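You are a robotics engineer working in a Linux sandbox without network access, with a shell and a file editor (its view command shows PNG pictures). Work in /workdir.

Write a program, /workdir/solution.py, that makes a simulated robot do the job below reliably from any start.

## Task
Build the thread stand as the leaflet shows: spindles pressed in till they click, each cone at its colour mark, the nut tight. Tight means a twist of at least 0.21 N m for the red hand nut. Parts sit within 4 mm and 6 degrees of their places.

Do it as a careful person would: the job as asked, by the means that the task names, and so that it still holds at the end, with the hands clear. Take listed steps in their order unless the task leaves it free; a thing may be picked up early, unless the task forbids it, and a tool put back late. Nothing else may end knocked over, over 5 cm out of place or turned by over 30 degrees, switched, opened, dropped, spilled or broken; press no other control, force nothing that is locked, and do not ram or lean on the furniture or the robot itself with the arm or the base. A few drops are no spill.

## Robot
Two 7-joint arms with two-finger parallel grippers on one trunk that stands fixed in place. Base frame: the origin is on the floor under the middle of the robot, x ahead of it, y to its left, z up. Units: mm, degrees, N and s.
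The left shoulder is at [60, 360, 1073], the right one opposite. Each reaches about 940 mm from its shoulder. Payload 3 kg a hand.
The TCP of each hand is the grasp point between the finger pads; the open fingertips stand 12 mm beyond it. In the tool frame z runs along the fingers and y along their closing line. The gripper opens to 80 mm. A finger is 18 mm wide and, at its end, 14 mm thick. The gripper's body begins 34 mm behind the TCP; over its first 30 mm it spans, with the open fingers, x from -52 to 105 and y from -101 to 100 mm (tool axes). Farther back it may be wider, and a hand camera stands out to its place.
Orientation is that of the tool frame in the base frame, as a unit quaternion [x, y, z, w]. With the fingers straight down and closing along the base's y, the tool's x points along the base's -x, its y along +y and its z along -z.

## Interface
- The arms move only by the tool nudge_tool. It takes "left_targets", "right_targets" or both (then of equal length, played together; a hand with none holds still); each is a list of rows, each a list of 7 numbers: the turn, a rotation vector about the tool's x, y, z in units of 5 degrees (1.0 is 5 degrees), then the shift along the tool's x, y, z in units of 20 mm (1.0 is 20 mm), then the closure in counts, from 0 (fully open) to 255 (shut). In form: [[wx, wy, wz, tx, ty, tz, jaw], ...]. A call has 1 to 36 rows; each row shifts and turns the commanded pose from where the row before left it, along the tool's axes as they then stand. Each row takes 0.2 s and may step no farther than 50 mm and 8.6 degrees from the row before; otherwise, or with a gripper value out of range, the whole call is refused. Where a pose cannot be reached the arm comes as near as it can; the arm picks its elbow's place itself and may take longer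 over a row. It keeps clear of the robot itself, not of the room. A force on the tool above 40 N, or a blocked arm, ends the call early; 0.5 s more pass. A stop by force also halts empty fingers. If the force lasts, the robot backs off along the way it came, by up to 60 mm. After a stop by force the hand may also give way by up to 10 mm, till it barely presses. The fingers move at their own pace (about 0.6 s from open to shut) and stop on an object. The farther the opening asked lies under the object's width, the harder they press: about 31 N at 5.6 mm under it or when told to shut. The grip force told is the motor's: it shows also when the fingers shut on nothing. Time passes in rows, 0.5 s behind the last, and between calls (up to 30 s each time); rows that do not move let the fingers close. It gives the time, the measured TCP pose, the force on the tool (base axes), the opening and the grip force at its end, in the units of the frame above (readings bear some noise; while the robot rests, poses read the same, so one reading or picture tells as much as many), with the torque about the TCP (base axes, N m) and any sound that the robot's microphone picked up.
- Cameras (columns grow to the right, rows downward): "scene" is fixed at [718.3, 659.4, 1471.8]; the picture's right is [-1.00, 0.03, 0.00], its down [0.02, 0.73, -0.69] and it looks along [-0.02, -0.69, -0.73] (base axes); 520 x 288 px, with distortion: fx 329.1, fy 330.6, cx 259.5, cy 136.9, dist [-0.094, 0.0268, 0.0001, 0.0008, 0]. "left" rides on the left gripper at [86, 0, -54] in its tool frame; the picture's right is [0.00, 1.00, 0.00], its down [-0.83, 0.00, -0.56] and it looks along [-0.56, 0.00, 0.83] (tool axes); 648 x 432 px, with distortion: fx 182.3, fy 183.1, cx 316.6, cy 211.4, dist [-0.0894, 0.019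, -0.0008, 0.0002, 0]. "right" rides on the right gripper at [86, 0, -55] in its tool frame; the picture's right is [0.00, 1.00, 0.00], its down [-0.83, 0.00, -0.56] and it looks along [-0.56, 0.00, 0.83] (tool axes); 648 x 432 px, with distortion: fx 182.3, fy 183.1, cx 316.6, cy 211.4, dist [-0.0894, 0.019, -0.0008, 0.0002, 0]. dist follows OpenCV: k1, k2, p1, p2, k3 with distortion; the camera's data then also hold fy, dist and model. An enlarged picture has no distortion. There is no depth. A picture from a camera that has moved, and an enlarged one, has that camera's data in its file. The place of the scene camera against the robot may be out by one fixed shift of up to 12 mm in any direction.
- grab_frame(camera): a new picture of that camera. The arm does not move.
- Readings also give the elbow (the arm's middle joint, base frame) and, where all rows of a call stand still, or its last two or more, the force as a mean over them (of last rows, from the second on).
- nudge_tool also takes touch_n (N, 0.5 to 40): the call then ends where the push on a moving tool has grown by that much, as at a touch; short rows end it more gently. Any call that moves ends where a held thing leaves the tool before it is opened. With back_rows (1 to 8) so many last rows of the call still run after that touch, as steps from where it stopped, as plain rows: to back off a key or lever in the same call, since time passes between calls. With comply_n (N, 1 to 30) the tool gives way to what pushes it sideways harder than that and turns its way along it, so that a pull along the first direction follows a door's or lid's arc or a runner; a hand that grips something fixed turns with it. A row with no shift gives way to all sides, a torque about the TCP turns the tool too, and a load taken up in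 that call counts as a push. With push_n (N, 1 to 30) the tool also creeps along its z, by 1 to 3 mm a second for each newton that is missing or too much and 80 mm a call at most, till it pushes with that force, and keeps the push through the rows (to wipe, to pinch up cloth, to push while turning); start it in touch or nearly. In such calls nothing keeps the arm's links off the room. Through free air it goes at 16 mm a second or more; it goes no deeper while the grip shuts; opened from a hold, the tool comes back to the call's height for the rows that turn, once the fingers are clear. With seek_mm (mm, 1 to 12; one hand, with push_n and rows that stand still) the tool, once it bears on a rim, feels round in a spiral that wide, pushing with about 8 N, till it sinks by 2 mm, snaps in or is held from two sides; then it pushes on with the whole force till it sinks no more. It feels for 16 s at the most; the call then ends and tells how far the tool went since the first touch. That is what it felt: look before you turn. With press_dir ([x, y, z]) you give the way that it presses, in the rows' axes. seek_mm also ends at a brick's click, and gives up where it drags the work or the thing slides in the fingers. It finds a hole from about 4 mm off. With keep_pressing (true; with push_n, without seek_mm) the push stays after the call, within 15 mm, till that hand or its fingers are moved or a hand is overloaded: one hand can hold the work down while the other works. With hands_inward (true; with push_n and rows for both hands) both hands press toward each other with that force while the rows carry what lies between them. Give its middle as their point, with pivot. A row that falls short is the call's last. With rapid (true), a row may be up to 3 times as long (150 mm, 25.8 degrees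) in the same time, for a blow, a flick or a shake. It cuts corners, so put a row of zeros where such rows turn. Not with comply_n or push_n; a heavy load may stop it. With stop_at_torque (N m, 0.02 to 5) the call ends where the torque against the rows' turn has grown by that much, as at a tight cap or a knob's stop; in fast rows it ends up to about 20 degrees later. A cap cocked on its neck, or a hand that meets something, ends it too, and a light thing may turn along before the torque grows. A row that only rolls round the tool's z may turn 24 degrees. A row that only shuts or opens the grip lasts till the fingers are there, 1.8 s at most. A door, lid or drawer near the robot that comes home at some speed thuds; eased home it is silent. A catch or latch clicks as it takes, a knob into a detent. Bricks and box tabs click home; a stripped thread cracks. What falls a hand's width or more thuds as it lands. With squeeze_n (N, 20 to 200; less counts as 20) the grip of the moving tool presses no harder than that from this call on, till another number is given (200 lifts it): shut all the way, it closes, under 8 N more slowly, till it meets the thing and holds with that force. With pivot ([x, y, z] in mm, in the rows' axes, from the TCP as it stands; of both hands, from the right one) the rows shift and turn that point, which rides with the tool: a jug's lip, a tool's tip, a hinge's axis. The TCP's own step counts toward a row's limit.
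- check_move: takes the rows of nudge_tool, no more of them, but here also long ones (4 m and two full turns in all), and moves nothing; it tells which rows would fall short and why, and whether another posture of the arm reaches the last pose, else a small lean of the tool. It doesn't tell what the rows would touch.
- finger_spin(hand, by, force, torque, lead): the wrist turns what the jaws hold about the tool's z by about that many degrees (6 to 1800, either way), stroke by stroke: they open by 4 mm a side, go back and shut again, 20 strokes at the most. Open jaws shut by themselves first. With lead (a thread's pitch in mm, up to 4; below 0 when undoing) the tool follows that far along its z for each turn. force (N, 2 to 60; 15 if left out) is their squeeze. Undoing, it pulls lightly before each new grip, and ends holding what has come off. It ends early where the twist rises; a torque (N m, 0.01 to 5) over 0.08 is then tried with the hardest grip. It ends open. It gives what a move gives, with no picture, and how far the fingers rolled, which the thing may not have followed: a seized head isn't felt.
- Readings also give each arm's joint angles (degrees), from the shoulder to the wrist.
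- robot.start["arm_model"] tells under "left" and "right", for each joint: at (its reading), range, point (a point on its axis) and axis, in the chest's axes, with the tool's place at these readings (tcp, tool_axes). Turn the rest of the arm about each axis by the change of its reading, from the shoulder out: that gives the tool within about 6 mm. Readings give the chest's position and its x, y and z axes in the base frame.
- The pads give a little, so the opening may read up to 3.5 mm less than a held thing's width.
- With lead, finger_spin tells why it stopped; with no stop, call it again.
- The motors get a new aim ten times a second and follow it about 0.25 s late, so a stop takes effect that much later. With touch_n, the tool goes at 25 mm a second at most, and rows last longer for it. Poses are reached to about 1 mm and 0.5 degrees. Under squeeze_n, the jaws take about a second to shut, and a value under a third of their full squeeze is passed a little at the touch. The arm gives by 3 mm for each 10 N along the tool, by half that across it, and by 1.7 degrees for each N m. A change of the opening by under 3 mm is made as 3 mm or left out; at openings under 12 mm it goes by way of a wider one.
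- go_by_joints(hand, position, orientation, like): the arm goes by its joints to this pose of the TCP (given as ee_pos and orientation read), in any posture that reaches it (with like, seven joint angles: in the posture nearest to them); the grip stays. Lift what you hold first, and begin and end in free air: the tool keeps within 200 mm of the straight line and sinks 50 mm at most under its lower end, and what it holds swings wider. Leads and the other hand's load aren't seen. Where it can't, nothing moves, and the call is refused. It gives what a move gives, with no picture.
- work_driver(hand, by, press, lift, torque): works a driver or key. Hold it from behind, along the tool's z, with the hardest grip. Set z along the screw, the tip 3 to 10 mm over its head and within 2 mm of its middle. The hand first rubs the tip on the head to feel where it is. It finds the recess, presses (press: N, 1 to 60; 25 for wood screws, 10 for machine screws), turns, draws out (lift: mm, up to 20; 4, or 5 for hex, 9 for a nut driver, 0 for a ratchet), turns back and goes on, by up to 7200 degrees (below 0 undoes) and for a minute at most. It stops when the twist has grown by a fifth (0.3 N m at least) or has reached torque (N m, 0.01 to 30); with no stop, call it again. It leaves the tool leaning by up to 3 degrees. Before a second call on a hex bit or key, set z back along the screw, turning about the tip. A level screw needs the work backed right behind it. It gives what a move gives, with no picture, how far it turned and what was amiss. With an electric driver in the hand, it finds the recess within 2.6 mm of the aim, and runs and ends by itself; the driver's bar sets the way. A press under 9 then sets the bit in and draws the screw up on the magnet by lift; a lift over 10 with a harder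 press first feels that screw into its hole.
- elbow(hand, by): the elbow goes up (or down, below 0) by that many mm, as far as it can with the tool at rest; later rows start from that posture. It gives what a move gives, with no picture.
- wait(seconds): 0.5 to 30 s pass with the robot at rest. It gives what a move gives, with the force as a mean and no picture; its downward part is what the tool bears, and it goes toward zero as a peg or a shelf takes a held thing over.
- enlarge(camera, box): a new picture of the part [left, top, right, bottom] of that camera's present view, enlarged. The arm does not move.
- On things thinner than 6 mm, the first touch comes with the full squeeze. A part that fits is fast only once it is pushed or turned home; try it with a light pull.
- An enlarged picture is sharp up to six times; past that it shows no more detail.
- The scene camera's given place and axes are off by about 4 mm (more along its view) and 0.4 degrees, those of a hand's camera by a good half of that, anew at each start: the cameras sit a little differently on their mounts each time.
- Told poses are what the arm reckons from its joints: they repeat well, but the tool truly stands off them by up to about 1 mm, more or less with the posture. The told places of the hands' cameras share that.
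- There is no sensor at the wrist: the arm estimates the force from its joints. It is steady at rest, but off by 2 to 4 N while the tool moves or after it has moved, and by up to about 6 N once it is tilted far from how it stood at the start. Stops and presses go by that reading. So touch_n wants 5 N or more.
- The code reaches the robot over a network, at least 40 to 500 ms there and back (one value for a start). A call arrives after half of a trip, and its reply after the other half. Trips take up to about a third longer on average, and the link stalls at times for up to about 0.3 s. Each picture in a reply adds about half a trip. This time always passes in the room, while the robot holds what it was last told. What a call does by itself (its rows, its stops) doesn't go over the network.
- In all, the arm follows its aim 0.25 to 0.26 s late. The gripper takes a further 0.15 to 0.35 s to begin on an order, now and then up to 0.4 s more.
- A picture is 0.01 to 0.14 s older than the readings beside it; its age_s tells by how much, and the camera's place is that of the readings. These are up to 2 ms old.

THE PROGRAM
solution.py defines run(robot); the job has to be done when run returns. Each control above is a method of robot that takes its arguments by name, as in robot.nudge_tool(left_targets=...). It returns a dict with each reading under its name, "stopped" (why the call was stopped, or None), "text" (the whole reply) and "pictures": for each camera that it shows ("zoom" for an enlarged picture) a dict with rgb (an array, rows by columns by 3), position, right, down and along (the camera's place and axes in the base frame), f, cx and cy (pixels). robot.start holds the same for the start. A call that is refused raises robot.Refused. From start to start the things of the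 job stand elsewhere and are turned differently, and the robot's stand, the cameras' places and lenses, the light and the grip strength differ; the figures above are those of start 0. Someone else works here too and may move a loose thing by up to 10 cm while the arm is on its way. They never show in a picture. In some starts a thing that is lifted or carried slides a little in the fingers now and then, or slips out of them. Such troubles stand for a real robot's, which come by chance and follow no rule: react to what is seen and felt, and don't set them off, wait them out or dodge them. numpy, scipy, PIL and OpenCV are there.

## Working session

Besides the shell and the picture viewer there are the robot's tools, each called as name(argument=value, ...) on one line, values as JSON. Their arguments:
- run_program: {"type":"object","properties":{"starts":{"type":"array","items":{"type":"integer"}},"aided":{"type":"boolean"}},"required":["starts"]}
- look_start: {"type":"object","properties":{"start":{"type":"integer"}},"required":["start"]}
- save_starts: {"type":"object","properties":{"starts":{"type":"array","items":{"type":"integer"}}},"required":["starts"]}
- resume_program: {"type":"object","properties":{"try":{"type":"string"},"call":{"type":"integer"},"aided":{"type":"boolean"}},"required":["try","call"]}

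Start 0 reads:
time: 0.0
left_ee_pos: [669.1, 138.7, 1065.6]
left_orientation: [0.0, 1.0, 0.0, 0.0]
left_wrist_force: [0.0, 0.0, 0.0]
left_torque: [0.0, 0.0, 0.0]
left_finger_gap: 80.1
left_grasp_force: 0.0
left_joint angles: [13.6, 17.8, 7.3, 95.6, -2.5, 66.7, 21.5]
left_elbow: [227.0, 309.0, 1348.9]
right_ee_pos: [465.7, -288.8, 1002.3]
right_orientation: [0.0, 1.0, 0.0, 0.0]
right_wrist_force: [0.0, 0.0, 0.0]
right_torque: [0.0, 0.0, 0.0]
right_finger_gap: 80.1
right_grasp_force: 0.0
right_joint angles: [5.4, -18.1, 4.6, 149.1, 1.9, 49.1, 8.5]
right_elbow: [38.8, -355.1, 1398.9]
chest position: [0.1, -0.1, 1073.1]
chest axes: [[1.0, -0.0004, 0.0], [0.0004, 1.0, 0.0], [0.0, 0.0, 1.0]]
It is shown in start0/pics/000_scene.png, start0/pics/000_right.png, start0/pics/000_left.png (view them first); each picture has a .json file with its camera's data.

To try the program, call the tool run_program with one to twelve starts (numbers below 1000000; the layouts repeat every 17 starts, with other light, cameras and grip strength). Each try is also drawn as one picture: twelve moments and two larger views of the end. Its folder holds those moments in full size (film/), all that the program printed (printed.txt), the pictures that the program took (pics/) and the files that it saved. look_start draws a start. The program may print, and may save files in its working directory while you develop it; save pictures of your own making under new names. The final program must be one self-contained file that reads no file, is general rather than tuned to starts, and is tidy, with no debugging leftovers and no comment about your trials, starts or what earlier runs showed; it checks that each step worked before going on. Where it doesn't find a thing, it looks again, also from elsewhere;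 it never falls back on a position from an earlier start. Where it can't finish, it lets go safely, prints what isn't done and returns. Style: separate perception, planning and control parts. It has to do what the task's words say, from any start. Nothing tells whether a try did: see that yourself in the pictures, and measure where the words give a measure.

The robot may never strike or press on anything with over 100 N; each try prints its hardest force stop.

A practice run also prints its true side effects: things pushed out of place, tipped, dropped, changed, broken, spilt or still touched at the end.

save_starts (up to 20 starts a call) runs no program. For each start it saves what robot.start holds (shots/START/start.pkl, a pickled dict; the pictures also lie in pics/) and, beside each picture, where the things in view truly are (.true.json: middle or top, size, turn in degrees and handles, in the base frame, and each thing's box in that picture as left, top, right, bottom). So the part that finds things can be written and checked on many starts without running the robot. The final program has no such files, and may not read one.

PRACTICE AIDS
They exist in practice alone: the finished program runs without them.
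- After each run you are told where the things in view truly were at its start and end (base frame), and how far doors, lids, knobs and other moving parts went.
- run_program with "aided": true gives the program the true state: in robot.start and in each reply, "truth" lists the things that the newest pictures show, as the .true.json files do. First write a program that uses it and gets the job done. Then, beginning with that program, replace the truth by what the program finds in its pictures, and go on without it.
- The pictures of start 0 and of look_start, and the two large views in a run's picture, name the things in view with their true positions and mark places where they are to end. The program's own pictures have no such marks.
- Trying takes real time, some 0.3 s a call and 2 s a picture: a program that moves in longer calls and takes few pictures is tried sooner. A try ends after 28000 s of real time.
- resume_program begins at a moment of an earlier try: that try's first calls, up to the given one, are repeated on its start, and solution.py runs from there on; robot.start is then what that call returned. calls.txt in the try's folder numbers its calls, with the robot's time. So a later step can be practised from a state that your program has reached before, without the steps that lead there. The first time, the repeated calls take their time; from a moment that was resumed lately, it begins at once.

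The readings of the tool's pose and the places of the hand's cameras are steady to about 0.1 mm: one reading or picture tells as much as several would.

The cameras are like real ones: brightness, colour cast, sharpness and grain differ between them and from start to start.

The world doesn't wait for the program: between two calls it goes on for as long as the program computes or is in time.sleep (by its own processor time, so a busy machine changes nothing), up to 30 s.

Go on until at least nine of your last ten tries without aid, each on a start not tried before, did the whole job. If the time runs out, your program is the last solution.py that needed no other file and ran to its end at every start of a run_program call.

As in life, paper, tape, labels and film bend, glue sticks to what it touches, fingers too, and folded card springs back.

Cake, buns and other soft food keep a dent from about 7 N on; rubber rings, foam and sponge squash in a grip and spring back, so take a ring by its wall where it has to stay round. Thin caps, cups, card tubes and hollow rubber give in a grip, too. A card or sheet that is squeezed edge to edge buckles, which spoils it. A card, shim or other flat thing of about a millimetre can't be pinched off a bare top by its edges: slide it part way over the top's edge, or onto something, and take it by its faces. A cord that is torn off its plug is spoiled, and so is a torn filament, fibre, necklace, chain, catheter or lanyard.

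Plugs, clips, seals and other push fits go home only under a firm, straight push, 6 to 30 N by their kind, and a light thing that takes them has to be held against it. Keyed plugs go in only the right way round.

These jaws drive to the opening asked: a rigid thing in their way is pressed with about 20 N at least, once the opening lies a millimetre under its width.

```bash
cd /workdir; ls -laR . | head -50; cat start0/pics/*.json; nproc; free -g; python3 -c "import cv2, scipy, numpy, sys; print(cv2.__version__, scipy.__version__, numpy.__version__, sys.version)"
```

```text
.:
total 16
drwxr-xr-x  4 agent agent 4096 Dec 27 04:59 .
drwxr-xr-x 22 root  root  4096 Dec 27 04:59 ..
drwxr-xr-x  2 agent agent 4096 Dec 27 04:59 pics
drwxr-xr-x  3 agent agent 4096 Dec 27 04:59 start0

./pics:
total 8
drwxr-xr-x 2 agent agent 4096 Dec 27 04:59 .
drwxr-xr-x 4 agent agent 4096 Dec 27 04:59 ..

./start0:
total 12
drwxr-xr-x 3 agent agent 4096 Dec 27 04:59 .
drwxr-xr-x 4 agent agent 4096 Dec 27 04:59 ..
drwxr-xr-x 2 agent agent 4096 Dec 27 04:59 pics

./start0/pics:
total 1004
drwxr-xr-x 2 agent agent   4096 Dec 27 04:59 .
drwxr-xr-x 3 agent agent   4096 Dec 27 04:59 ..
-rw-r--r-- 1 agent agent    270 Jan  1  1970 000_left.json
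-rw-r--r-- 1 agent agent 331560 Jan  1  1970 000_left.png
-rw-r--r-- 1 agent agent    271 Jan  1  1970 000_right.json
-rw-r--r-- 1 agent agent 401051 Jan  1  1970 000_right.png
-rw-r--r-- 1 agent agent    271 Jan  1  1970 000_scene.json
-rw-r--r-- 1 agent agent 274234 Jan  1  1970 000_scene.png
{"position": [582.9, 139.7, 1120.5], "right": [0.0009, 1.0, 0.0018], "down": [0.8267, -0.0017, 0.5626], "along": [0.5626, 0.001, -0.8267], "f": 182.3, "cx": 316.6, "cy": 211.4, "fy": 183.1, "dist": [-0.0894, 0.019, -0.0008, 0.0002, 0], "model": "radial", "age_s": 0.044}{"position": [380.8, -288.7, 1055.9], "right": [0.001, 1.0, 0.0009], "down": [0.8269, -0.0014, 0.5624], "along": [0.5624, 0.0003, -0.8269], "f": 182.3, "cx": 316.6, "cy": 211.4, "fy": 183.1, "dist": [-0.0894, 0.019, -0.0008, 0.0002, 0], "model": "radial", "age_s": 0.038}{"position": [718.3, 659.4, 1471.8], "right": [-0.9995, 0.0306, 0.0], "down": [0.0222, 0.7271, -0.6862], "along": [-0.021, -0.6859, -0.7274], "f": 329.1, "cx": 259.5, "cy": 136.9, "fy": 330.6, "dist": [-0.094, 0.0268, 0.0001, 0.0008, 0], "model": "radial", "age_s": 0.05}2
               total        used        free      shared  buff/cache   available
Mem:               3           0           3           0           0           3
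Swap:              0           0           0
4.12.0 1.16.1 2.3.5 3.13.15 (main, Aug  5 2026, 12:25:43) [GCC 15.3.0]
```

View /workdir/start0/pics/000_scene.png

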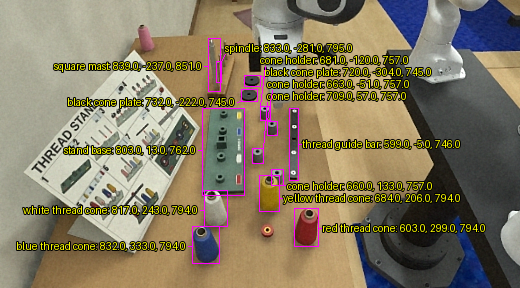

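View /workdir/start0/pics/000_right.png

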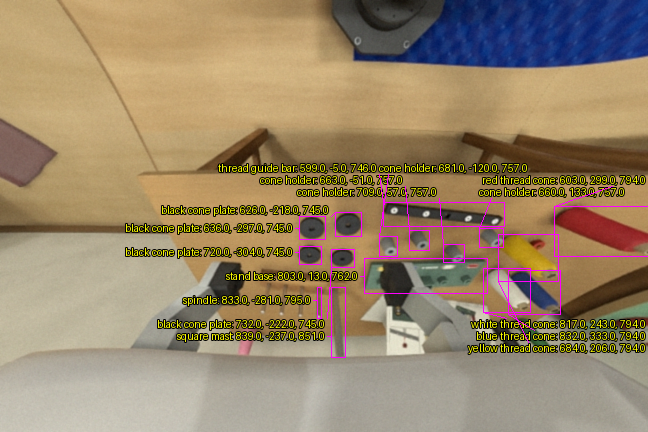

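View /workdir/start0/pics/000_left.png

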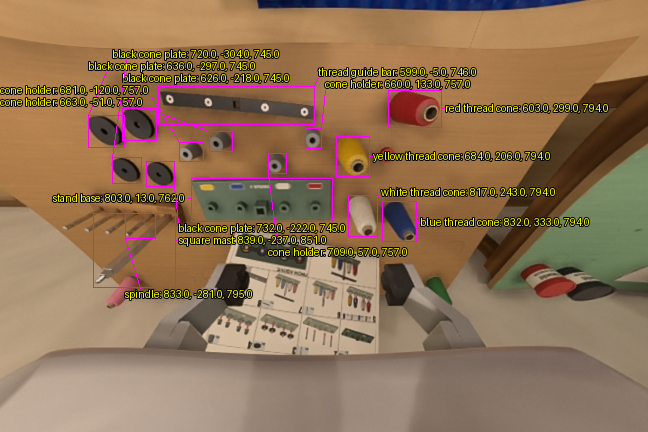

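save_starts(starts=[0,1,2,3,4,5,6,7,8,9,10,11,12,13,14,15,16])

```text
shots/0: start.pkl, pics/000_scene.true.json, pics/000_right.true.json, pics/000_left.true.json
shots/1: start.pkl, pics/000_scene.true.json, pics/000_right.true.json, pics/000_left.true.json
shots/2: start.pkl, pics/000_scene.true.json, pics/000_right.true.json, pics/000_left.true.json
shots/3: start.pkl, pics/000_scene.true.json, pics/000_right.true.json, pics/000_left.true.json
shots/4: start.pkl, pics/000_scene.true.json, pics/000_right.true.json, pics/000_left.true.json
shots/5: start.pkl, pics/000_scene.true.json, pics/000_right.true.json, pics/000_left.true.json
shots/6: start.pkl, pics/000_scene.true.json, pics/000_right.true.json, pics/000_left.true.json
shots/7: start.pkl, pics/000_scene.true.json, pics/000_right.true.json, pics/000_left.true.json
shots/8: start.pkl, pics/000_scene.true.json, pics/000_right.true.json, pics/000_left.true.json
shots/9: start.pkl, pics/000_scene.true.json, pics/000_right.true.json, pics/000_left.true.json
shots/10: start.pkl, pics/000_scene.true.json, pics/000_right.true.json, pics/000_left.true.json
shots/11: start.pkl, pics/000_scene.true.json, pics/000_right.true.json, pics/000_left.true.json
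shots/12: start.pkl, pics/000_scene.true.json, pics/000_right.true.json, pics/000_left.true.json
shots/13: start.pkl, pics/000_scene.true.json, pics/000_right.true.json, pics/000_left.true.json
shots/14: start.pkl, pics/000_scene.true.json, pics/000_right.true.json, pics/000_left.true.json
shots/15: start.pkl, pics/000_scene.true.json, pics/000_right.true.json, pics/000_left.true.json
shots/16: start.pkl, pics/000_scene.true.json, pics/000_right.true.json, pics/000_left.true.json
```

look_start(start=1)

```text
time: 0.0
left_ee_pos: [606.9, 166.4, 992.4]
left_orientation: [-0.001, 1.0, 0.0, 0.0]
left_wrist_force: [0.0, 0.0, 0.0]
left_torque: [0.0, 0.0, 0.0]
left_finger_gap: 79.9
left_grasp_force: 0.1
left_joint angles: [16.2, 10.3, 3.4, 117.4, -0.7, 52.3, 20.1]
left_elbow: [191.0, 317.0, 1368.8]
right_ee_pos: [504.5, -312.7, 1078.4]
right_orientation: [0.0, 1.0, 0.0, 0.0]
right_wrist_force: [0.0, 0.0, 0.0]
right_torque: [0.0, 0.0, 0.0]
right_finger_gap: 79.9
right_grasp_force: 0.1
right_joint angles: [1.4, -17.6, 4.4, 136.5, 1.5, 61.1, 4.9]
right_elbow: [42.0, -354.1, 1399.0]
chest position: [0.0, -0.0, 1072.9]
chest axes: [[1.0, -0.0004, 0.0], [0.0004, 1.0, 0.0], [0.0, 0.0, 1.0]]
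pictures: runs/002_start1/pics/000_scene.png, runs/002_start1/pics/000_right.png, runs/002_start1/pics/000_left.png
```

```bash
cd /workdir; ls -R shots/0 runs; cat shots/0/pics/000_left.true.json; echo; cat shots/0/pics/000_scene.true.json; python3 -c "
import pickle
s=pickle.load(open('shots/0/start.pkl','rb'))
for k,v in s.items():
    if k!='pictures': print(k,':',v)
for k,v in s['pictures'].items(): print(k,{a:(b if a!='rgb' else b.shape) for a,b in v.items()})
"
```

```text
runs:
002_start1

runs/002_start1:
pics

runs/002_start1/pics:
000_left.json
000_left.png
000_right.json
000_right.png
000_scene.json
000_scene.png

shots/0:
pics
start.pkl

shots/0/pics:
000_left.json
000_left.png
000_left.true.json
000_right.json
000_right.png
000_right.true.json
000_scene.json
000_scene.png
000_scene.true.json
{"time_s": 0.0, "things": [{"name": "stand base", "centre": [803.0, 13.0, 762.0], "size": [320.0, 110.0, 44.0], "yaw": -90.0, "tilt": 0, "foot_top_z": [740.0, 784.0], "box": [191, 178, 332, 221]}, {"name": "black cone plate", "centre": [626.0, -218.0, 745.0], "size": [56.0, 56.0, 10.0], "yaw": -85.0, "tilt": 0, "foot_top_z": [740.0, 750.0], "box": [122, 108, 156, 140]}, {"name": "cone holder", "centre": [660.0, 133.0, 757.0], "size": [33.0, 31.0, 34.0], "yaw": -86.0, "tilt": 0, "foot_top_z": [740.0, 774.0], "box": [305, 128, 321, 148]}, {"name": "red thread cone", "centre": [603.0, 299.0, 794.0], "size": [54.0, 54.0, 108.0], "yaw": -64.0, "tilt": 0, "foot_top_z": [740.0, 848.0], "box": [388, 90, 441, 127]}, {"name": "black cone plate", "centre": [636.0, -297.0, 745.0], "size": [56.0, 56.0, 10.0], "yaw": -88.0, "tilt": 0, "foot_top_z": [740.0, 750.0], "box": [88, 115, 124, 147]}, {"name": "cone holder", "centre": [709.0, 57.0, 757.0], "size": [33.0, 31.0, 34.0], "yaw":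 -94.0, "tilt": 0, "foot_top_z": [740.0, 774.0], "box": [268, 153, 286, 173]}, {"name": "white thread cone", "centre": [817.0, 243.0, 794.0], "size": [54.0, 54.0, 108.0], "yaw": -86.0, "tilt": 0, "foot_top_z": [740.0, 848.0], "box": [348, 195, 377, 236]}, {"name": "black cone plate", "centre": [732.0, -222.0, 745.0], "size": [56.0, 56.0, 10.0], "yaw": -82.0, "tilt": 0, "foot_top_z": [740.0, 750.0], "box": [146, 161, 174, 186]}, {"name": "cone holder", "centre": [663.0, -51.0, 757.0], "size": [33.0, 31.0, 34.0], "yaw": -113.0, "tilt": 0, "foot_top_z": [740.0, 774.0], "box": [209, 131, 232, 151]}, {"name": "blue thread cone", "centre": [832.0, 333.0, 794.0], "size": [54.0, 54.0, 108.0], "yaw": -119.0, "tilt": 0, "foot_top_z": [740.0, 848.0], "box": [382, 201, 416, 241]}, {"name": "black cone plate", "centre": [720.0, -304.0, 745.0], "size": [56.0, 56.0, 10.0], "yaw": -96.0, "tilt": 0, "foot_top_z": [740.0, 750.0], "box": [112, 157, 141, 183]}, {"name": "cone holder", "centre": [681.0, -120.0, 757.0], "size": [33.0, 31.0, 34.0], "yaw": -111.0, "tilt": 0, "foot_top_z": [740.0, 774.0], "box": [179, 142, 203, 161]}, {"name": "yellow thread cone", "centre": [684.0, 206.0, 794.0], "size": [54.0, 54.0, 108.0], "yaw": -89.0, "tilt": 0, "foot_top_z": [740.0, 848.0], "box": [336, 136, 369, 176]}, {"name": "square mast", "centre": [839.0, -237.0, 851.0], "size": [16.0, 16.0, 213.0], "yaw": -98.0, "tilt": 0, "foot_top_z": [745.0, 958.0], "box": [93, 213, 175, 287]}, {"name": "thread guide bar", "centre": [599.0, -5.0, 746.0], "size": [280.0, 22.0, 12.0], "yaw": -97.0, "tilt": 0, "foot_top_z": [740.0, 752.0], "box": [158, 86, 314, 124]}, {"name": "spindle", "centre": [833.0, -281.0, 795.0], "size": [10.0, 10.0, 100.0], "yaw": -98.0, "tilt": 0, "foot_top_z": [745.0, 845.0], "box": [125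, 213, 155, 238]}]}
{"time_s": 0.0, "things": [{"name": "stand base", "centre": [803.0, 13.0, 762.0], "size": [320.0, 110.0, 44.0], "yaw": -90.0, "tilt": 0, "foot_top_z": [740.0, 784.0], "box": [202, 108, 244, 195]}, {"name": "black cone plate", "centre": [626.0, -218.0, 745.0], "size": [56.0, 56.0, 10.0], "yaw": -85.0, "tilt": 0, "foot_top_z": [740.0, 750.0]}, {"name": "cone holder", "centre": [660.0, 133.0, 757.0], "size": [33.0, 31.0, 34.0], "yaw": -86.0, "tilt": 0, "foot_top_z": [740.0, 774.0], "box": [271, 169, 283, 185]}, {"name": "red thread cone", "centre": [603.0, 299.0, 794.0], "size": [54.0, 54.0, 108.0], "yaw": -64.0, "tilt": 0, "foot_top_z": [740.0, 848.0], "box": [294, 208, 318, 246]}, {"name": "black cone plate", "centre": [636.0, -297.0, 745.0], "size": [56.0, 56.0, 10.0], "yaw": -88.0, "tilt": 0, "foot_top_z": [740.0, 750.0]}, {"name": "cone holder", "centre": [709.0, 57.0, 757.0], "size": [33.0, 31.0, 34.0], "yaw": -94.0, "tilt": 0, "foot_top_z": [740.0, 774.0], "box": [252, 148, 263, 163]}, {"name": "white thread cone", "centre": [817.0, 243.0, 794.0], "size": [54.0, 54.0, 108.0], "yaw": -86.0, "tilt": 0, "foot_top_z": [740.0, 848.0], "box": [204, 190, 227, 226]}, {"name": "black cone plate", "centre": [732.0, -222.0, 745.0], "size": [56.0, 56.0, 10.0], "yaw": -82.0, "tilt": 0, "foot_top_z": [740.0, 750.0], "box": [241, 89, 257, 101]}, {"name": "cone holder", "centre": [663.0, -51.0, 757.0], "size": [33.0, 31.0, 34.0], "yaw": -113.0, "tilt": 0, "foot_top_z": [740.0, 774.0], "box": [267, 121, 277, 135]}, {"name": "blue thread cone", "centre": [832.0, 333.0, 794.0], "size": [54.0, 54.0, 108.0], "yaw": -119.0, "tilt": 0, "foot_top_z": [740.0, 848.0], "box": [192, 226, 219, 263]}, {"name": "black cone plate", "centre": [720.0, -304.0, 745.0], "size": [56.0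, 56.0, 10.0], "yaw": -96.0, "tilt": 0, "foot_top_z": [740.0, 750.0], "box": [244, 75, 260, 86]}, {"name": "cone holder", "centre": [681.0, -120.0, 757.0], "size": [33.0, 31.0, 34.0], "yaw": -111.0, "tilt": 0, "foot_top_z": [740.0, 774.0], "box": [260, 106, 270, 120]}, {"name": "yellow thread cone", "centre": [684.0, 206.0, 794.0], "size": [54.0, 54.0, 108.0], "yaw": -89.0, "tilt": 0, "foot_top_z": [740.0, 848.0], "box": [259, 175, 279, 211]}, {"name": "square mast", "centre": [839.0, -237.0, 851.0], "size": [16.0, 16.0, 213.0], "yaw": -98.0, "tilt": 0, "foot_top_z": [745.0, 958.0], "box": [208, 38, 220, 91]}, {"name": "thread guide bar", "centre": [599.0, -5.0, 746.0], "size": [280.0, 22.0, 12.0], "yaw": -97.0, "tilt": 0, "foot_top_z": [740.0, 752.0], "box": [289, 108, 298, 180]}, {"name": "spindle", "centre": [833.0, -281.0, 795.0], "size": [10.0, 10.0, 100.0], "yaw": -98.0, "tilt": 0, "foot_top_z": [745.0, 845.0], "box": [216, 61, 221, 82]}]}stopped : None
text : time: 0.0
left_ee_pos: [669.1, 138.7, 1065.6]
left_orientation: [0.0, 1.0, 0.0, 0.0]
left_wrist_force: [0.0, 0.0, 0.0]
left_torque: [0.0, 0.0, 0.0]
left_finger_gap: 80.1
left_grasp_force: 0.0
left_joint angles: [13.6, 17.8, 7.3, 95.6, -2.5, 66.7, 21.5]
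left_elbow: [227.0, 309.0, 1348.9]
right_ee_pos: [465.7, -288.8, 1002.3]
right_orientation: [0.0, 1.0, 0.0, 0.0]
right_wrist_force: [0.0, 0.0, 0.0]
right_torque: [0.0, 0.0, 0.0]
right_finger_gap: 80.1
right_grasp_force: 0.0
right_joint angles: [5.4, -18.1, 4.6, 149.1, 1.9, 49.1, 8.5]
right_elbow: [38.8, -355.1, 1398.9]
chest position: [0.1, -0.1, 1073.1]
chest axes: [[1.0, -0.0004, 0.0], [0.0004, 1.0, 0.0], [0.0, 0.0, 1.0]]
time : 0.0
left_ee_pos : [669.1, 138.7, 1065.6]
left_orientation : [0.0, 1.0, 0.0, 0.0]
left_wrist_force : [0.0, 0.0, 0.0]
left_torque : [0.0, 0.0, 0.0]
left_finger_gap : 80.1
left_grasp_force : 0.0
left_joint angles : [13.6, 17.8, 7.3, 95.6, -2.5, 66.7, 21.5]
left_elbow : [227.0, 309.0, 1348.9]
right_ee_pos : [465.7, -288.8, 1002.3]
right_orientation : [0.0, 1.0, 0.0, 0.0]
right_wrist_force : [0.0, 0.0, 0.0]
right_torque : [0.0, 0.0, 0.0]
right_finger_gap : 80.1
right_grasp_force : 0.0
right_joint angles : [5.4, -18.1, 4.6, 149.1, 1.9, 49.1, 8.5]
right_elbow : [38.8, -355.1, 1398.9]
chest position : [0.1, -0.1, 1073.1]
chest axes : [[1.0, -0.0004, 0.0], [0.0004, 1.0, 0.0], [0.0, 0.0, 1.0]]
arm_model : {'left': {'at': [13.59, 17.84, 7.25, 95.6, -2.46, 66.75, 21.46], 'range': [[-164.0, 164.0], [-99.0, 99.0], [-164.0, 164.0], [6.0, 174.0], [-164.0, 164.0], [-33.0, 179.0], [-209.0, 119.0]], 'point': [[60.0, 360.0, 0.0], [60.0, 360.0, 0.0], [154.1, 337.3, 300.8], [227.4, 308.8, 275.7], [587.3, 171.2, 199.7], [587.3, 171.2, 199.7], [669.1, 139.0, 92.7]], 'axis': [[0.0, 0.0, -1.0], [0.2349, 0.972, 0.0], [-0.2977, 0.072, -0.9519], [0.3499, 0.936, -0.0387], [-0.855, 0.3359, 0.3952], [0.366, 0.9306, 0.0007], [0.0002, -0.0008, 1.0]], 'slides': [False, False, False, False, False, False, False], 'tcp': [669.1, 139.1, -7.3], 'tool_axes': [[-1.0, 0.0002, 0.0002], [0.0002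, 1.0, 0.0008], [-0.0002, 0.0008, -1.0]]}, 'right': {'at': [5.42, -18.14, 4.58, 149.08, 1.89, 49.05, 8.53], 'range': [[-164.0, 164.0], [-99.0, 99.0], [-164.0, 164.0], [6.0, 174.0], [-164.0, 164.0], [-33.0, 179.0], [-209.0, 119.0]], 'point': [[60.0, -360.0, 0.0], [60.0, -360.0, 0.0], [-38.0, -369.3, 300.3], [39.2, -355.4, 325.9], [379.0, -301.6, 136.3], [379.0, -301.6, 136.3], [466.0, -288.6, 29.3]], 'axis': [[0.0, 0.0, 1.0], [-0.0944, 0.9955, 0.0], [-0.31, -0.0294, 0.9503], [-0.1697, 0.9852, -0.0249], [0.7466, 0.112, -0.6557], [-0.1484, 0.9889, 0.0], [-0.0005, -0.0001, -1.0]], 'slides': [False, False, False, False, False, False, False], 'tcp': [465.9, -288.6, -70.7], 'tool_axes': [[-1.0, 0.0, 0.0005], [0.0, 1.0, -0.0001], [-0.0005, -0.0001, -1.0]]}}
scene {'position': array([ 718.3,  659.4, 1471.8]), 'right': array([-0.9995,  0.0306,  0.    ]), 'down': array([ 0.0222,  0.7271, -0.6862]), 'along': array([-0.021 , -0.6859, -0.7274]), 'f': 329.1, 'cx': 259.5, 'cy': 136.9, 'fy': 330.6, 'dist': array([-0.094 ,  0.0268,  0.0001,  0.0008,  0.    ]), 'model': 'radial', 'age_s': 0.05, 'rgb': (288, 520, 3)}
right {'position': array([ 380.8, -288.7, 1055.9]), 'right': array([1.e-03, 1.e+00, 9.e-04]), 'down': array([ 0.8269, -0.0014,  0.5624]), 'along': array([ 5.624e-01,  3.000e-04, -8.269e-01]), 'f': 182.3, 'cx': 316.6, 'cy': 211.4, 'fy': 183.1, 'dist': array([-0.0894,  0.019 , -0.0008,  0.0002,  0.    ]), 'model': 'radial', 'age_s': 0.038, 'rgb': (432, 648, 3)}
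left {'position': array([ 582.9,  139.7, 1120.5]), 'right': array([9.0e-04, 1.0e+00, 1.8e-03]), 'down': array([ 0.8267, -0.0017,  0.5626]), 'along': array([ 0.5626,  0.001 , -0.8267]), 'f': 182.3, 'cx': 316.6, 'cy': 211.4, 'fy': 183.1, 'dist': array([-0.0894,  0.019 , -0.0008,  0.0002,  0.    ]), 'model': 'radial', 'age_s': 0.044, 'rgb': (432, 648, 3)}
```

View /workdir/runs/002_start1/pics/000_scene.png

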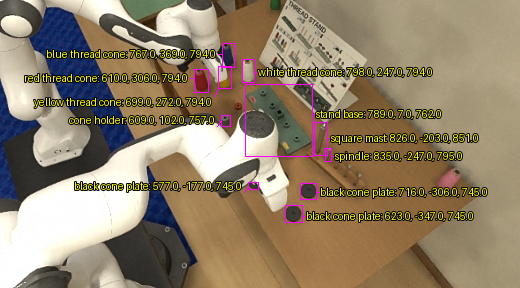

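View /workdir/runs/002_start1/pics/000_left.png

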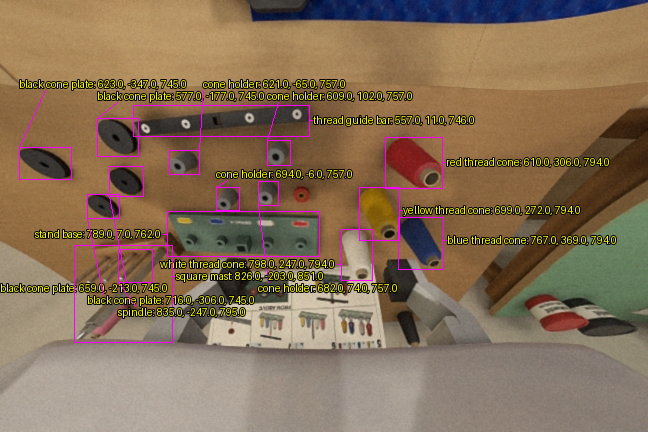

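```bash
cd /workdir; mkdir -p dev tmp; cat > dev/survey.py <<'E'
import pickle, json, numpy as np, cv2, glob
from collections import defaultdict
for s in range(17):
    st=pickle.load(open(f'shots/{s}/start.pkl','rb'))
    th={}
    for c in ('left','right','scene'):
        for t in json.load(open(f'shots/{s}/pics/000_{c}.true.json'))['things']:
            th[(t['name'],tuple(t['centre']))]=t
    print('==',s,'L',st['left_ee_pos'],'R',st['right_ee_pos'],'scene',st['pictures']['scene']['position'], 'f',st['pictures']['left']['f'],st['pictures']['right']['f'],st['pictures']['scene']['f'], st['pictures']['left']['rgb'].shape, st['chest position'])
    d=defaultdict(list)
    for (n,c),t in th.items(): d[n].append((*[int(v) for v in c],int(t['yaw'])))
    print('  '+'; '.join(f"{n.replace('thread ','').replace('black cone ','')}:{v}" for n,v in sorted(d.items())).replace(', ',','))
for c in ('scene','left','right'):
    ims=[cv2.imread(f'shots/{s}/pics/000_{c}.png') for s in range(17)]
    h,w=ims[0].shape[:2]
    ims=[cv2.resize(i,(w,h)) for i in ims]
    ims+= [np.zeros_like(ims[0])]
    M=np.vstack([np.hstack(ims[i*3:i*3+3]) for i in range(6)])
    cv2.imwrite(f'tmp/all_{c}.png',M)
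E
python3 dev/survey.py
```

```text
== 0 L [669.1, 138.7, 1065.6] R [465.7, -288.8, 1002.3] scene [ 718.3  659.4 1471.8] f 182.3 182.3 329.1 (432, 648, 3) [0.1, -0.1, 1073.1]
  plate:[(626,-218,745,-85),(636,-297,745,-88),(732,-222,745,-82),(720,-304,745,-96)]; blue cone:[(832,333,794,-119)]; cone holder:[(660,133,757,-86),(709,57,757,-94),(663,-51,757,-113),(681,-120,757,-111)]; red cone:[(603,299,794,-64)]; spindle:[(833,-281,795,-98)]; square mast:[(839,-237,851,-98)]; stand base:[(803,13,762,-90)]; guide bar:[(599,-5,746,-97)]; white cone:[(817,243,794,-86)]; yellow cone:[(684,206,794,-89)]
== 1 L [606.9, 166.4, 992.4] R [504.5, -312.7, 1078.4] scene [ 304.7 -638.8 1952.8] f 182.3 182.3 369.0 (432, 648, 3) [0.0, -0.0, 1072.9]
  plate:[(577,-177,745,-99),(623,-347,745,-117),(659,-213,745,-104),(716,-306,745,-121)]; blue cone:[(767,369,794,-121)]; cone holder:[(609,102,757,-84),(682,74,757,-81),(694,-6,757,-82),(621,-65,757,-95)]; red cone:[(610,306,794,-113)]; spindle:[(835,-247,795,-79)]; square mast:[(826,-203,851,-79)]; stand base:[(789,7,762,-91)]; guide bar:[(557,11,746,-87)]; white cone:[(798,247,794,-89)]; yellow cone:[(699,272,794,-74)]
== 2 L [510.8, 170.0, 1068.4] R [530.0, -280.6, 988.1] scene [ 605.4 -669.6 1534.7] f 182.3 182.3 280.3 (432, 648, 3) [0.1, 0.0, 1073.1]
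  plate:[(576,-209,745,-101),(617,-327,745,-99),(732,-203,745,-94),(750,-298,745,-72)]; blue cone:[(716,315,794,-104)]; cone holder:[(666,103,757,-100),(635,45,757,-87),(652,-40,757,-65),(638,-103,757,-80)]; red cone:[(603,319,794,-85)]; spindle:[(868,-283,795,-99)]; square mast:[(875,-238,851,-99)]; stand base:[(777,11,762,-84)]; guide bar:[(574,8,746,-95)]; white cone:[(791,232,794,-103)]; yellow cone:[(694,225,794,-92)]
== 3 L [571.0, 163.1, 989.6] R [575.6, -332.1, 1050.4] scene [ 488.7  187.5 1795.1] f 182.3 182.3 365.2 (432, 648, 3) [0.1, 0.2, 1073.0]
  plate:[(579,-196,745,-99),(645,-307,745,-101),(750,-220,745,-86),(727,-315,745,-94)]; blue cone:[(881,342,794,-67)]; cone holder:[(711,118,757,-76),(676,25,757,-72),(681,-33,757,-97),(713,-130,757,-91)]; red cone:[(732,315,794,-83)]; spindle:[(833,-293,795,-91)]; square mast:[(834,-248,851,-91)]; stand base:[(822,-3,762,-96)]; guide bar:[(608,19,746,-84)]; white cone:[(881,246,794,-69)]; yellow cone:[(779,224,794,-114)]
== 4 L [513.1, 179.7, 1069.3] R [464.9, -268.7, 1080.7] scene [ 476.4 -544.7 1625. ] f 182.3 182.3 293.3 (432, 648, 3) [-0.0, -0.0, 1073.1]
  plate:[(647,-214,745,-83),(561,-273,745,-100),(729,-223,745,-97),(725,-339,745,-73)]; blue cone:[(807,349,794,-96)]; cone holder:[(653,155,757,-119),(652,91,757,-92),(636,-4,757,-63),(623,-97,757,-110)]; red cone:[(615,288,794,-127)]; spindle:[(824,-252,795,-74)]; square mast:[(811,-208,851,-74)]; stand base:[(816,12,762,-101)]; guide bar:[(563,-70,746,-89)]; white cone:[(896,255,794,-89)]; yellow cone:[(732,264,794,-70)]
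== 5 L [550.8, 149.8, 1012.8] R [485.3, -328.5, 981.6] scene [ 488.7 -837.8 1360.4] f 182.3 182.3 334.9 (432, 648, 3) [-0.0, 0.1, 1072.8]
  plate:[(591,-207,745,-108),(611,-326,745,-71),(708,-222,745,-94),(770,-322,745,-98)]; blue cone:[(924,318,794,-71)]; cone holder:[(637,85,757,-98),(660,24,757,-96),(655,-45,757,-83),(623,-127,757,-105)]; red cone:[(712,317,794,-122)]; spindle:[(855,-308,795,-83)]; square mast:[(850,-264,851,-83)]; stand base:[(779,26,762,-89)]; guide bar:[(559,27,746,-94)]; white cone:[(843,251,794,-101)]; yellow cone:[(697,235,794,-94)]
== 6 L [547.8, 222.7, 1019.8] R [556.8, -344.6, 1054.7] scene [  387.8 -1370.9  1825.7] f 182.3 182.3 369.0 (432, 648, 3) [0.1, -0.1, 1073.1]
  plate:[(607,-184,745,-79),(598,-296,745,-81),(730,-216,745,-115),(765,-331,745,-121)]; blue cone:[(791,355,794,-74)]; cone holder:[(575,20,757,-83),(680,64,757,-74),(669,-36,757,-91),(671,-99,757,-90)]; red cone:[(672,364,794,-62)]; spindle:[(855,-279,795,-89)]; square mast:[(854,-234,851,-89)]; stand base:[(800,20,762,-93)]; guide bar:[(621,8,746,-90)]; white cone:[(836,250,794,-61)]; yellow cone:[(727,263,794,-106)]
== 7 L [609.1, 178.1, 1009.9] R [532.7, -293.5, 1017.5] scene [ 603.1  740.5 1336. ] f 182.3 182.3 347.4 (432, 648, 3) [0.1, 0.1, 1073.1]
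  plate:[(648,-182,745,-124),(591,-278,745,-75),(730,-210,745,-90),(708,-302,745,-74)]; blue cone:[(814,313,794,-62)]; cone holder:[(644,85,757,-82),(640,16,757,-80),(621,-39,757,-86),(670,-102,757,-88)]; red cone:[(728,332,794,-107)]; spindle:[(813,-290,795,-83)]; square mast:[(808,-246,851,-83)]; stand base:[(770,7,762,-93)]; guide bar:[(569,-57,746,-86)]; white cone:[(892,150,794,-98)]; yellow cone:[(789,223,794,-85)]
== 8 L [511.2, 200.4, 1072.0] R [466.1, -242.4, 1073.3] scene [ 517.8  701.  1415.6] f 182.3 182.3 324.2 (432, 648, 3) [-0.2, 0.0, 1072.9]
  plate:[(606,-189,745,-90),(620,-304,745,-83),(685,-218,745,-96),(736,-343,745,-80)]; blue cone:[(881,317,794,-78)]; cone holder:[(628,90,757,-61),(686,49,757,-78),(642,-39,757,-94),(623,-125,757,-100)]; red cone:[(581,308,794,-101)]; spindle:[(833,-265,795,-92)]; square mast:[(834,-220,851,-92)]; stand base:[(811,9,762,-80)]; guide bar:[(563,-5,746,-84)]; white cone:[(839,234,794,-91)]; yellow cone:[(720,243,794,-79)]
== 9 L [585.7, 164.4, 1001.7] R [470.0, -278.6, 1050.6] scene [ 481.7 1022.3 1539.1] f 182.3 182.3 369.0 (432, 648, 3) [0.3, -0.0, 1072.9]
  plate:[(622,-194,745,-68),(636,-345,745,-72),(703,-218,745,-87),(718,-298,745,-88)]; blue cone:[(758,347,794,-96)]; cone holder:[(674,85,757,-87),(670,18,757,-83),(673,-40,757,-106),(668,-116,757,-91)]; red cone:[(682,366,794,-81)]; spindle:[(838,-310,795,-103)]; square mast:[(848,-266,851,-103)]; stand base:[(797,15,762,-80)]; guide bar:[(601,26,746,-82)]; white cone:[(813,234,794,-99)]; yellow cone:[(681,233,794,-98)]
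== 10 L [636.8, 195.3, 1003.3] R [499.4, -230.8, 1075.8] scene [ 554.2 -494.3 1653.6] f 182.3 182.3 287.5 (432, 648, 3) [0.2, 0.1, 1073.1]
  plate:[(622,-193,745,-88),(619,-320,745,-101),(759,-199,745,-101),(758,-345,745,-116)]; blue cone:[(801,372,794,-103)]; cone holder:[(648,110,757,-94),(641,51,757,-95),(661,-39,757,-113),(680,-122,757,-93)]; red cone:[(708,324,794,-99)]; spindle:[(858,-259,795,-91)]; square mast:[(859,-214,851,-91)]; stand base:[(772,19,762,-90)]; guide bar:[(582,26,746,-88)]; white cone:[(942,197,794,-115)]; yellow cone:[(695,236,794,-93)]
== 11 L [541.1, 204.1, 1001.0] R [567.2, -232.5, 1011.3] scene [  179.1 -1358.6  1714.2] f 182.3 182.3 369.0 (432, 648, 3) [0.2, -0.0, 1073.0]
  plate:[(645,-199,745,-74),(598,-295,745,-93),(748,-214,745,-92),(721,-341,745,-87)]; blue cone:[(750,364,794,-86)]; cone holder:[(675,122,757,-84),(688,59,757,-111),(705,-35,757,-104),(691,-100,757,-91)]; red cone:[(646,316,794,-114)]; spindle:[(842,-241,795,-75)]; square mast:[(831,-198,851,-75)]; stand base:[(802,17,762,-89)]; guide bar:[(587,-5,746,-98)]; white cone:[(799,250,794,-86)]; yellow cone:[(693,192,794,-83)]
== 12 L [669.2, 204.9, 1020.6] R [505.0, -261.1, 1053.5] scene [ 441.8  -91.6 1766.4] f 182.3 182.3 326.3 (432, 648, 3) [0.1, 0.1, 1072.8]
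  plate:[(562,-176,745,-93),(583,-281,745,-71),(642,-177,745,-88),(720,-335,745,-76)]; blue cone:[(807,319,794,-93)]; cone holder:[(662,145,757,-88),(662,77,757,-106),(638,-36,757,-71),(742,-192,757,-74)]; red cone:[(646,344,794,-73)]; spindle:[(847,-256,795,-95)]; square mast:[(851,-211,851,-95)]; stand base:[(777,8,762,-93)]; guide bar:[(556,35,746,-90)]; white cone:[(805,225,794,-81)]; yellow cone:[(689,258,794,-90)]
== 13 L [629.6, 242.9, 1019.4] R [491.3, -225.6, 1013.5] scene [ 445.  -793.  1881.4] f 182.3 182.3 369.0 (432, 648, 3) [-0.1, 0.1, 1072.9]
  plate:[(597,-220,745,-69),(608,-333,745,-98),(702,-195,745,-84),(703,-319,745,-65)]; blue cone:[(830,329,794,-79)]; cone holder:[(665,99,757,-120),(657,21,757,-86),(650,-32,757,-88),(636,-121,757,-109)]; red cone:[(624,354,794,-78)]; spindle:[(836,-268,795,-78)]; square mast:[(827,-224,851,-78)]; stand base:[(785,22,762,-83)]; guide bar:[(571,-28,746,-84)]; white cone:[(837,231,794,-87)]; yellow cone:[(725,246,794,-69)]
== 14 L [562.9, 239.9, 1043.0] R [545.1, -250.6, 1000.2] scene [ 578.5 -699.6 1435.9] f 182.3 182.3 292.2 (432, 648, 3) [0.1, -0.1, 1073.0]
  plate:[(650,-215,745,-82),(634,-303,745,-99),(730,-210,745,-90),(731,-339,745,-86)]; blue cone:[(701,354,794,-90)]; cone holder:[(622,119,757,-107),(632,52,757,-82),(672,-34,757,-85),(660,-90,757,-72)]; red cone:[(581,308,794,-101)]; spindle:[(876,-260,795,-112)]; square mast:[(893,-218,851,-112)]; stand base:[(793,6,762,-102)]; guide bar:[(565,-35,746,-92)]; white cone:[(791,246,794,-113)]; yellow cone:[(705,223,794,-78)]
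== 15 L [565.9, 148.6, 996.7] R [510.0, -327.6, 1062.7] scene [ 592.4  995.7 1581.5] f 182.3 182.3 369.0 (432, 648, 3) [0.1, -0.1, 1072.9]
  plate:[(577,-202,745,-106),(633,-306,745,-115),(698,-217,745,-111),(738,-315,745,-90)]; blue cone:[(781,327,794,-125)]; cone holder:[(661,128,757,-100),(662,54,757,-91),(664,-50,757,-112),(650,-123,757,-71)]; red cone:[(617,332,794,-68)]; spindle:[(842,-286,795,-100)]; square mast:[(850,-242,851,-100)]; stand base:[(761,22,762,-92)]; guide bar:[(562,65,746,-96)]; white cone:[(796,241,794,-89)]; yellow cone:[(698,227,794,-88)]
== 16 L [500.5, 135.5, 1047.5] R [589.2, -353.3, 1044.8] scene [ 588.2  673.6 1506.4] f 182.3 182.3 313.1 (432, 648, 3) [0.0, -0.0, 1072.9]
  plate:[(641,-209,745,-80),(575,-311,745,-107),(736,-201,745,-90),(728,-300,745,-82)]; blue cone:[(816,363,794,-101)]; cone holder:[(602,-2,757,-74),(642,92,757,-92),(657,-16,757,-87),(618,-93,757,-66)]; red cone:[(686,323,794,-97)]; spindle:[(847,-270,795,-84)]; square mast:[(842,-226,851,-84)]; stand base:[(760,21,762,-92)]; guide bar:[(551,-28,746,-90)]; white cone:[(794,256,794,-97)]; yellow cone:[(721,237,794,-92)]
```

View /workdir/tmp/all_scene.png

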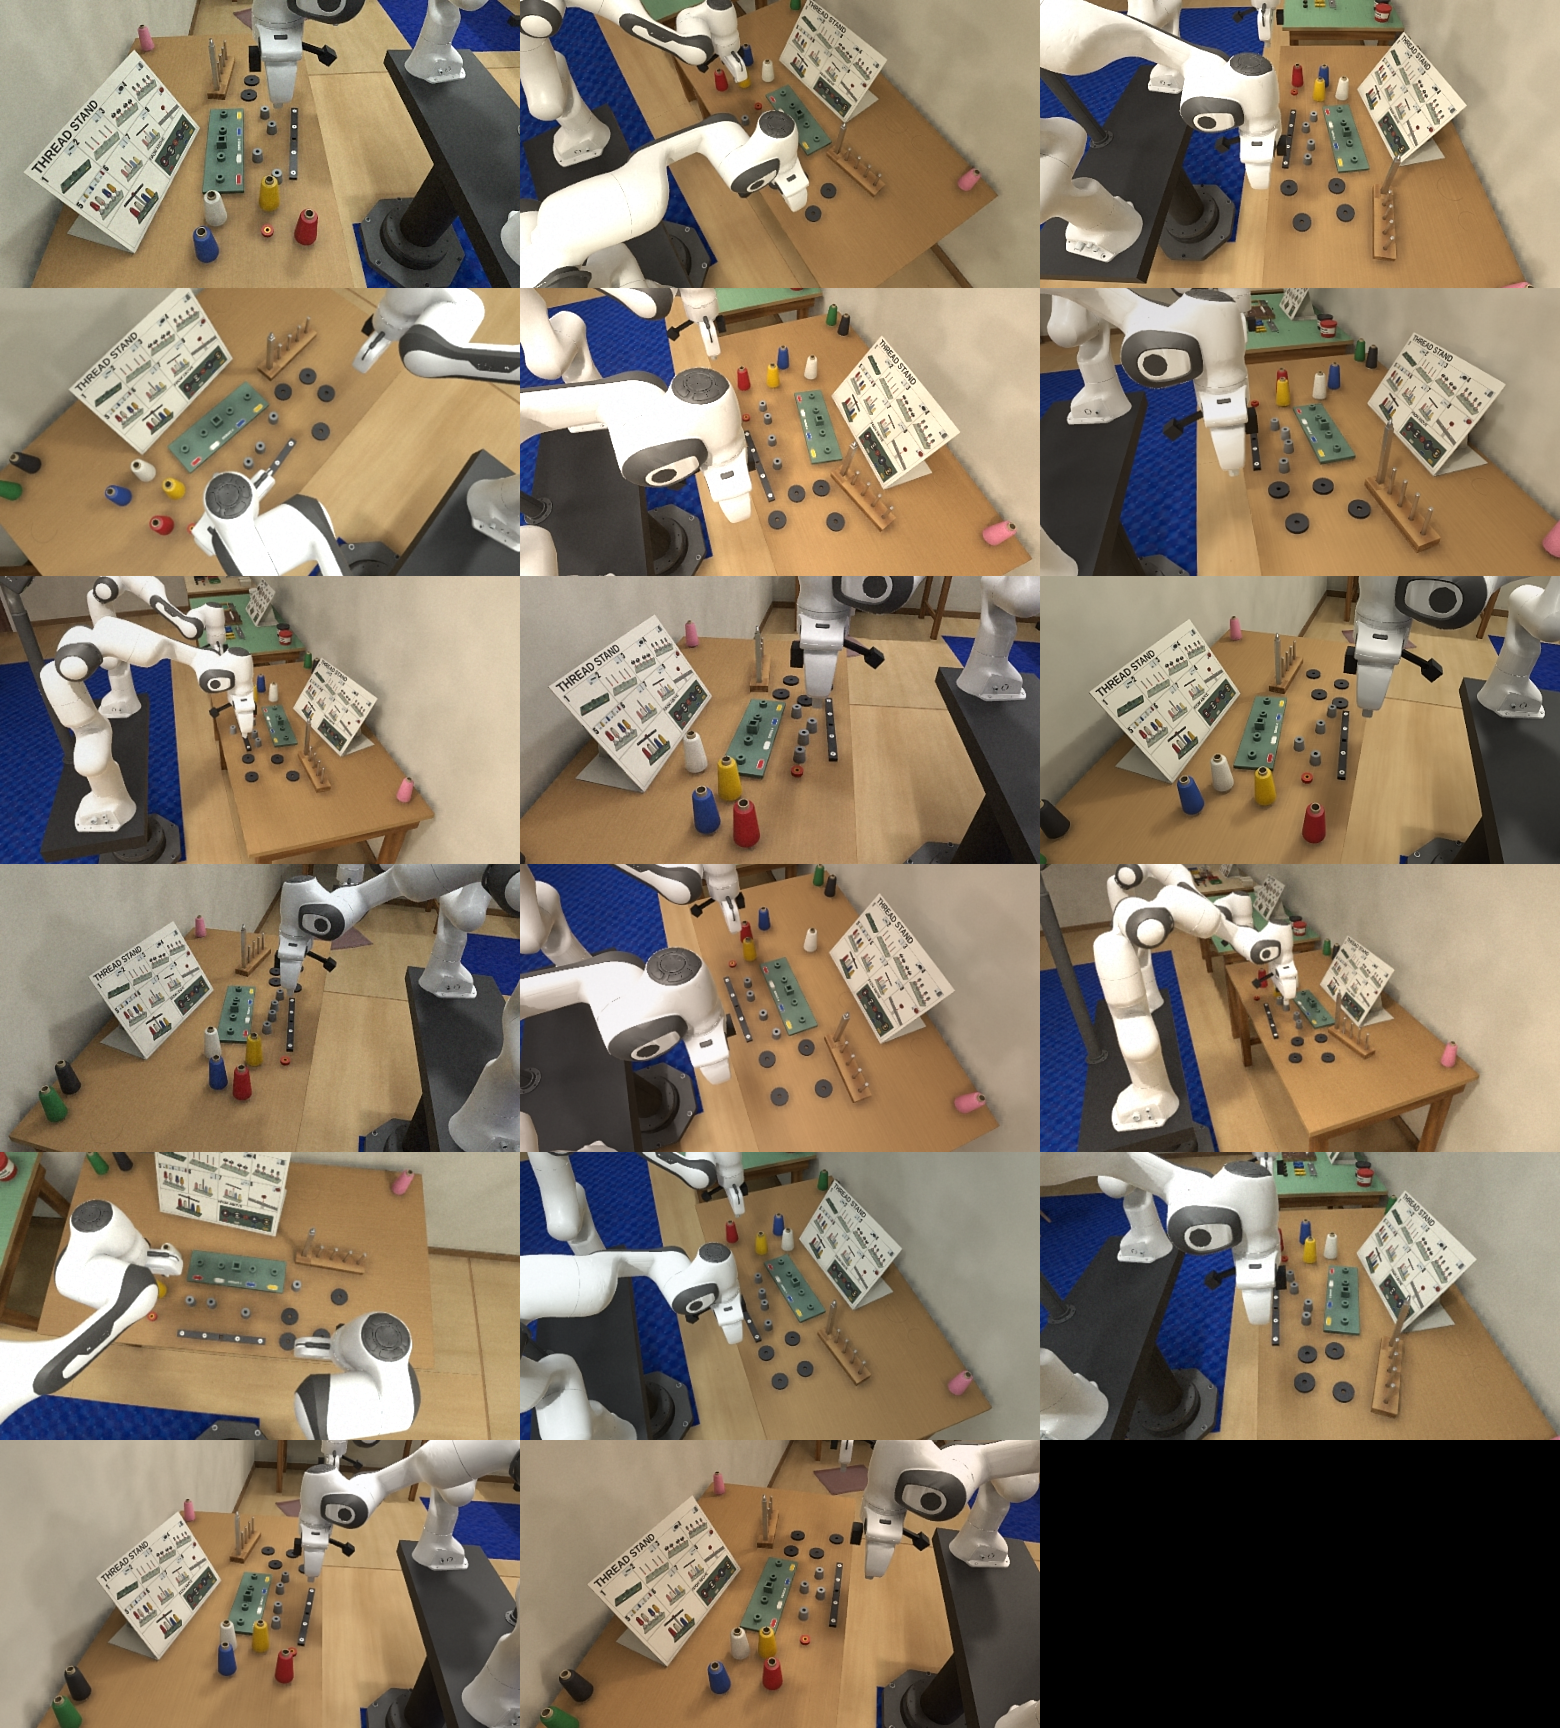

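```bash
cd /workdir; cat > dev/lib0.py <<'E'
import numpy as np, cv2, pickle
from scipy.spatial.transform import Rotation as Rot
DOWN=Rot.from_quat([0,1,0,0])
def ori(yaw=0,pitch=0):
    return Rot.from_euler('z',yaw,degrees=True)*Rot.from_euler('y',-pitch,degrees=True)*DOWN
class Arm:
    def __init__(s,robot,side):
        s.r=robot; s.side=side; s.upd(robot.start); s.jaw=0
    def upd(s,o):
        s.o=o; s.p=np.array(o[s.side+'_ee_pos'],float); s.R=Rot.from_quat(o[s.side+'_orientation'])
    def rows(s,p,R,step=45,ang=8,jaw=None):
        p=np.array(p,float); rv=(s.R.inv()*R).as_rotvec()
        n=int(max(1,np.ceil(np.linalg.norm(p-s.p)/step),np.ceil(np.degrees(np.linalg.norm(rv))/ang)))
        out=[];Rc=s.R
        for i in range(n):
            d=Rc.inv().apply((p-s.p)/n)
            out.append([*(np.degrees(rv)/n/5),*(d/20),s.jaw if jaw is None else jaw]); Rc=Rc*Rot.from_rotvec(rv/n)
        return [[float(v) for v in r] for r in out]
    def go(s,p,R=None,step=45,jaw=None,**kw):
        if jaw is not None: s.jaw=jaw
        R=s.R if R is None else R
        o=s.r.nudge_tool(**{s.side+'_targets':s.rows(p,R,step)},**kw); s.upd(o)
        print(s.side,'go',np.round(p,1),'->',s.p,'angerr',round(np.degrees((s.R.inv()*R).magnitude()),2),o['stopped'],list(o.get('pictures',{})), o['time'])
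        return o
E
cat dev/lib0.py > solution.py; cat >> solution.py <<'E'
def run(robot):
    L=Arm(robot,'left'); R=Arm(robot,'right')
    o=L.go([780,13,1020],ori(0,30)); print(o['text'])
    o=robot.grab_frame(camera='left'); print(o['text'])
    for box in ([200,100,450,300],[200,120,330,220],[310,120,440,220],[200,200,330,300],[310,200,440,300]):
        o=robot.enlarge(camera='left',box=box); print(o['text']); print({k:(v if k!='rgb' else v.shape) for k,v in o['pictures']['zoom'].items()})
    L.go([830,13,900],ori(0,-10))
    robot.grab_frame(camera='left')
    robot.enlarge(camera='left',box=[200,100,450,300])
    L.go([700,13,900],ori(0,-10))
    robot.grab_frame(camera='left')
    robot.enlarge(camera='left',box=[200,100,450,300])
E
```

```text
(no output)
```

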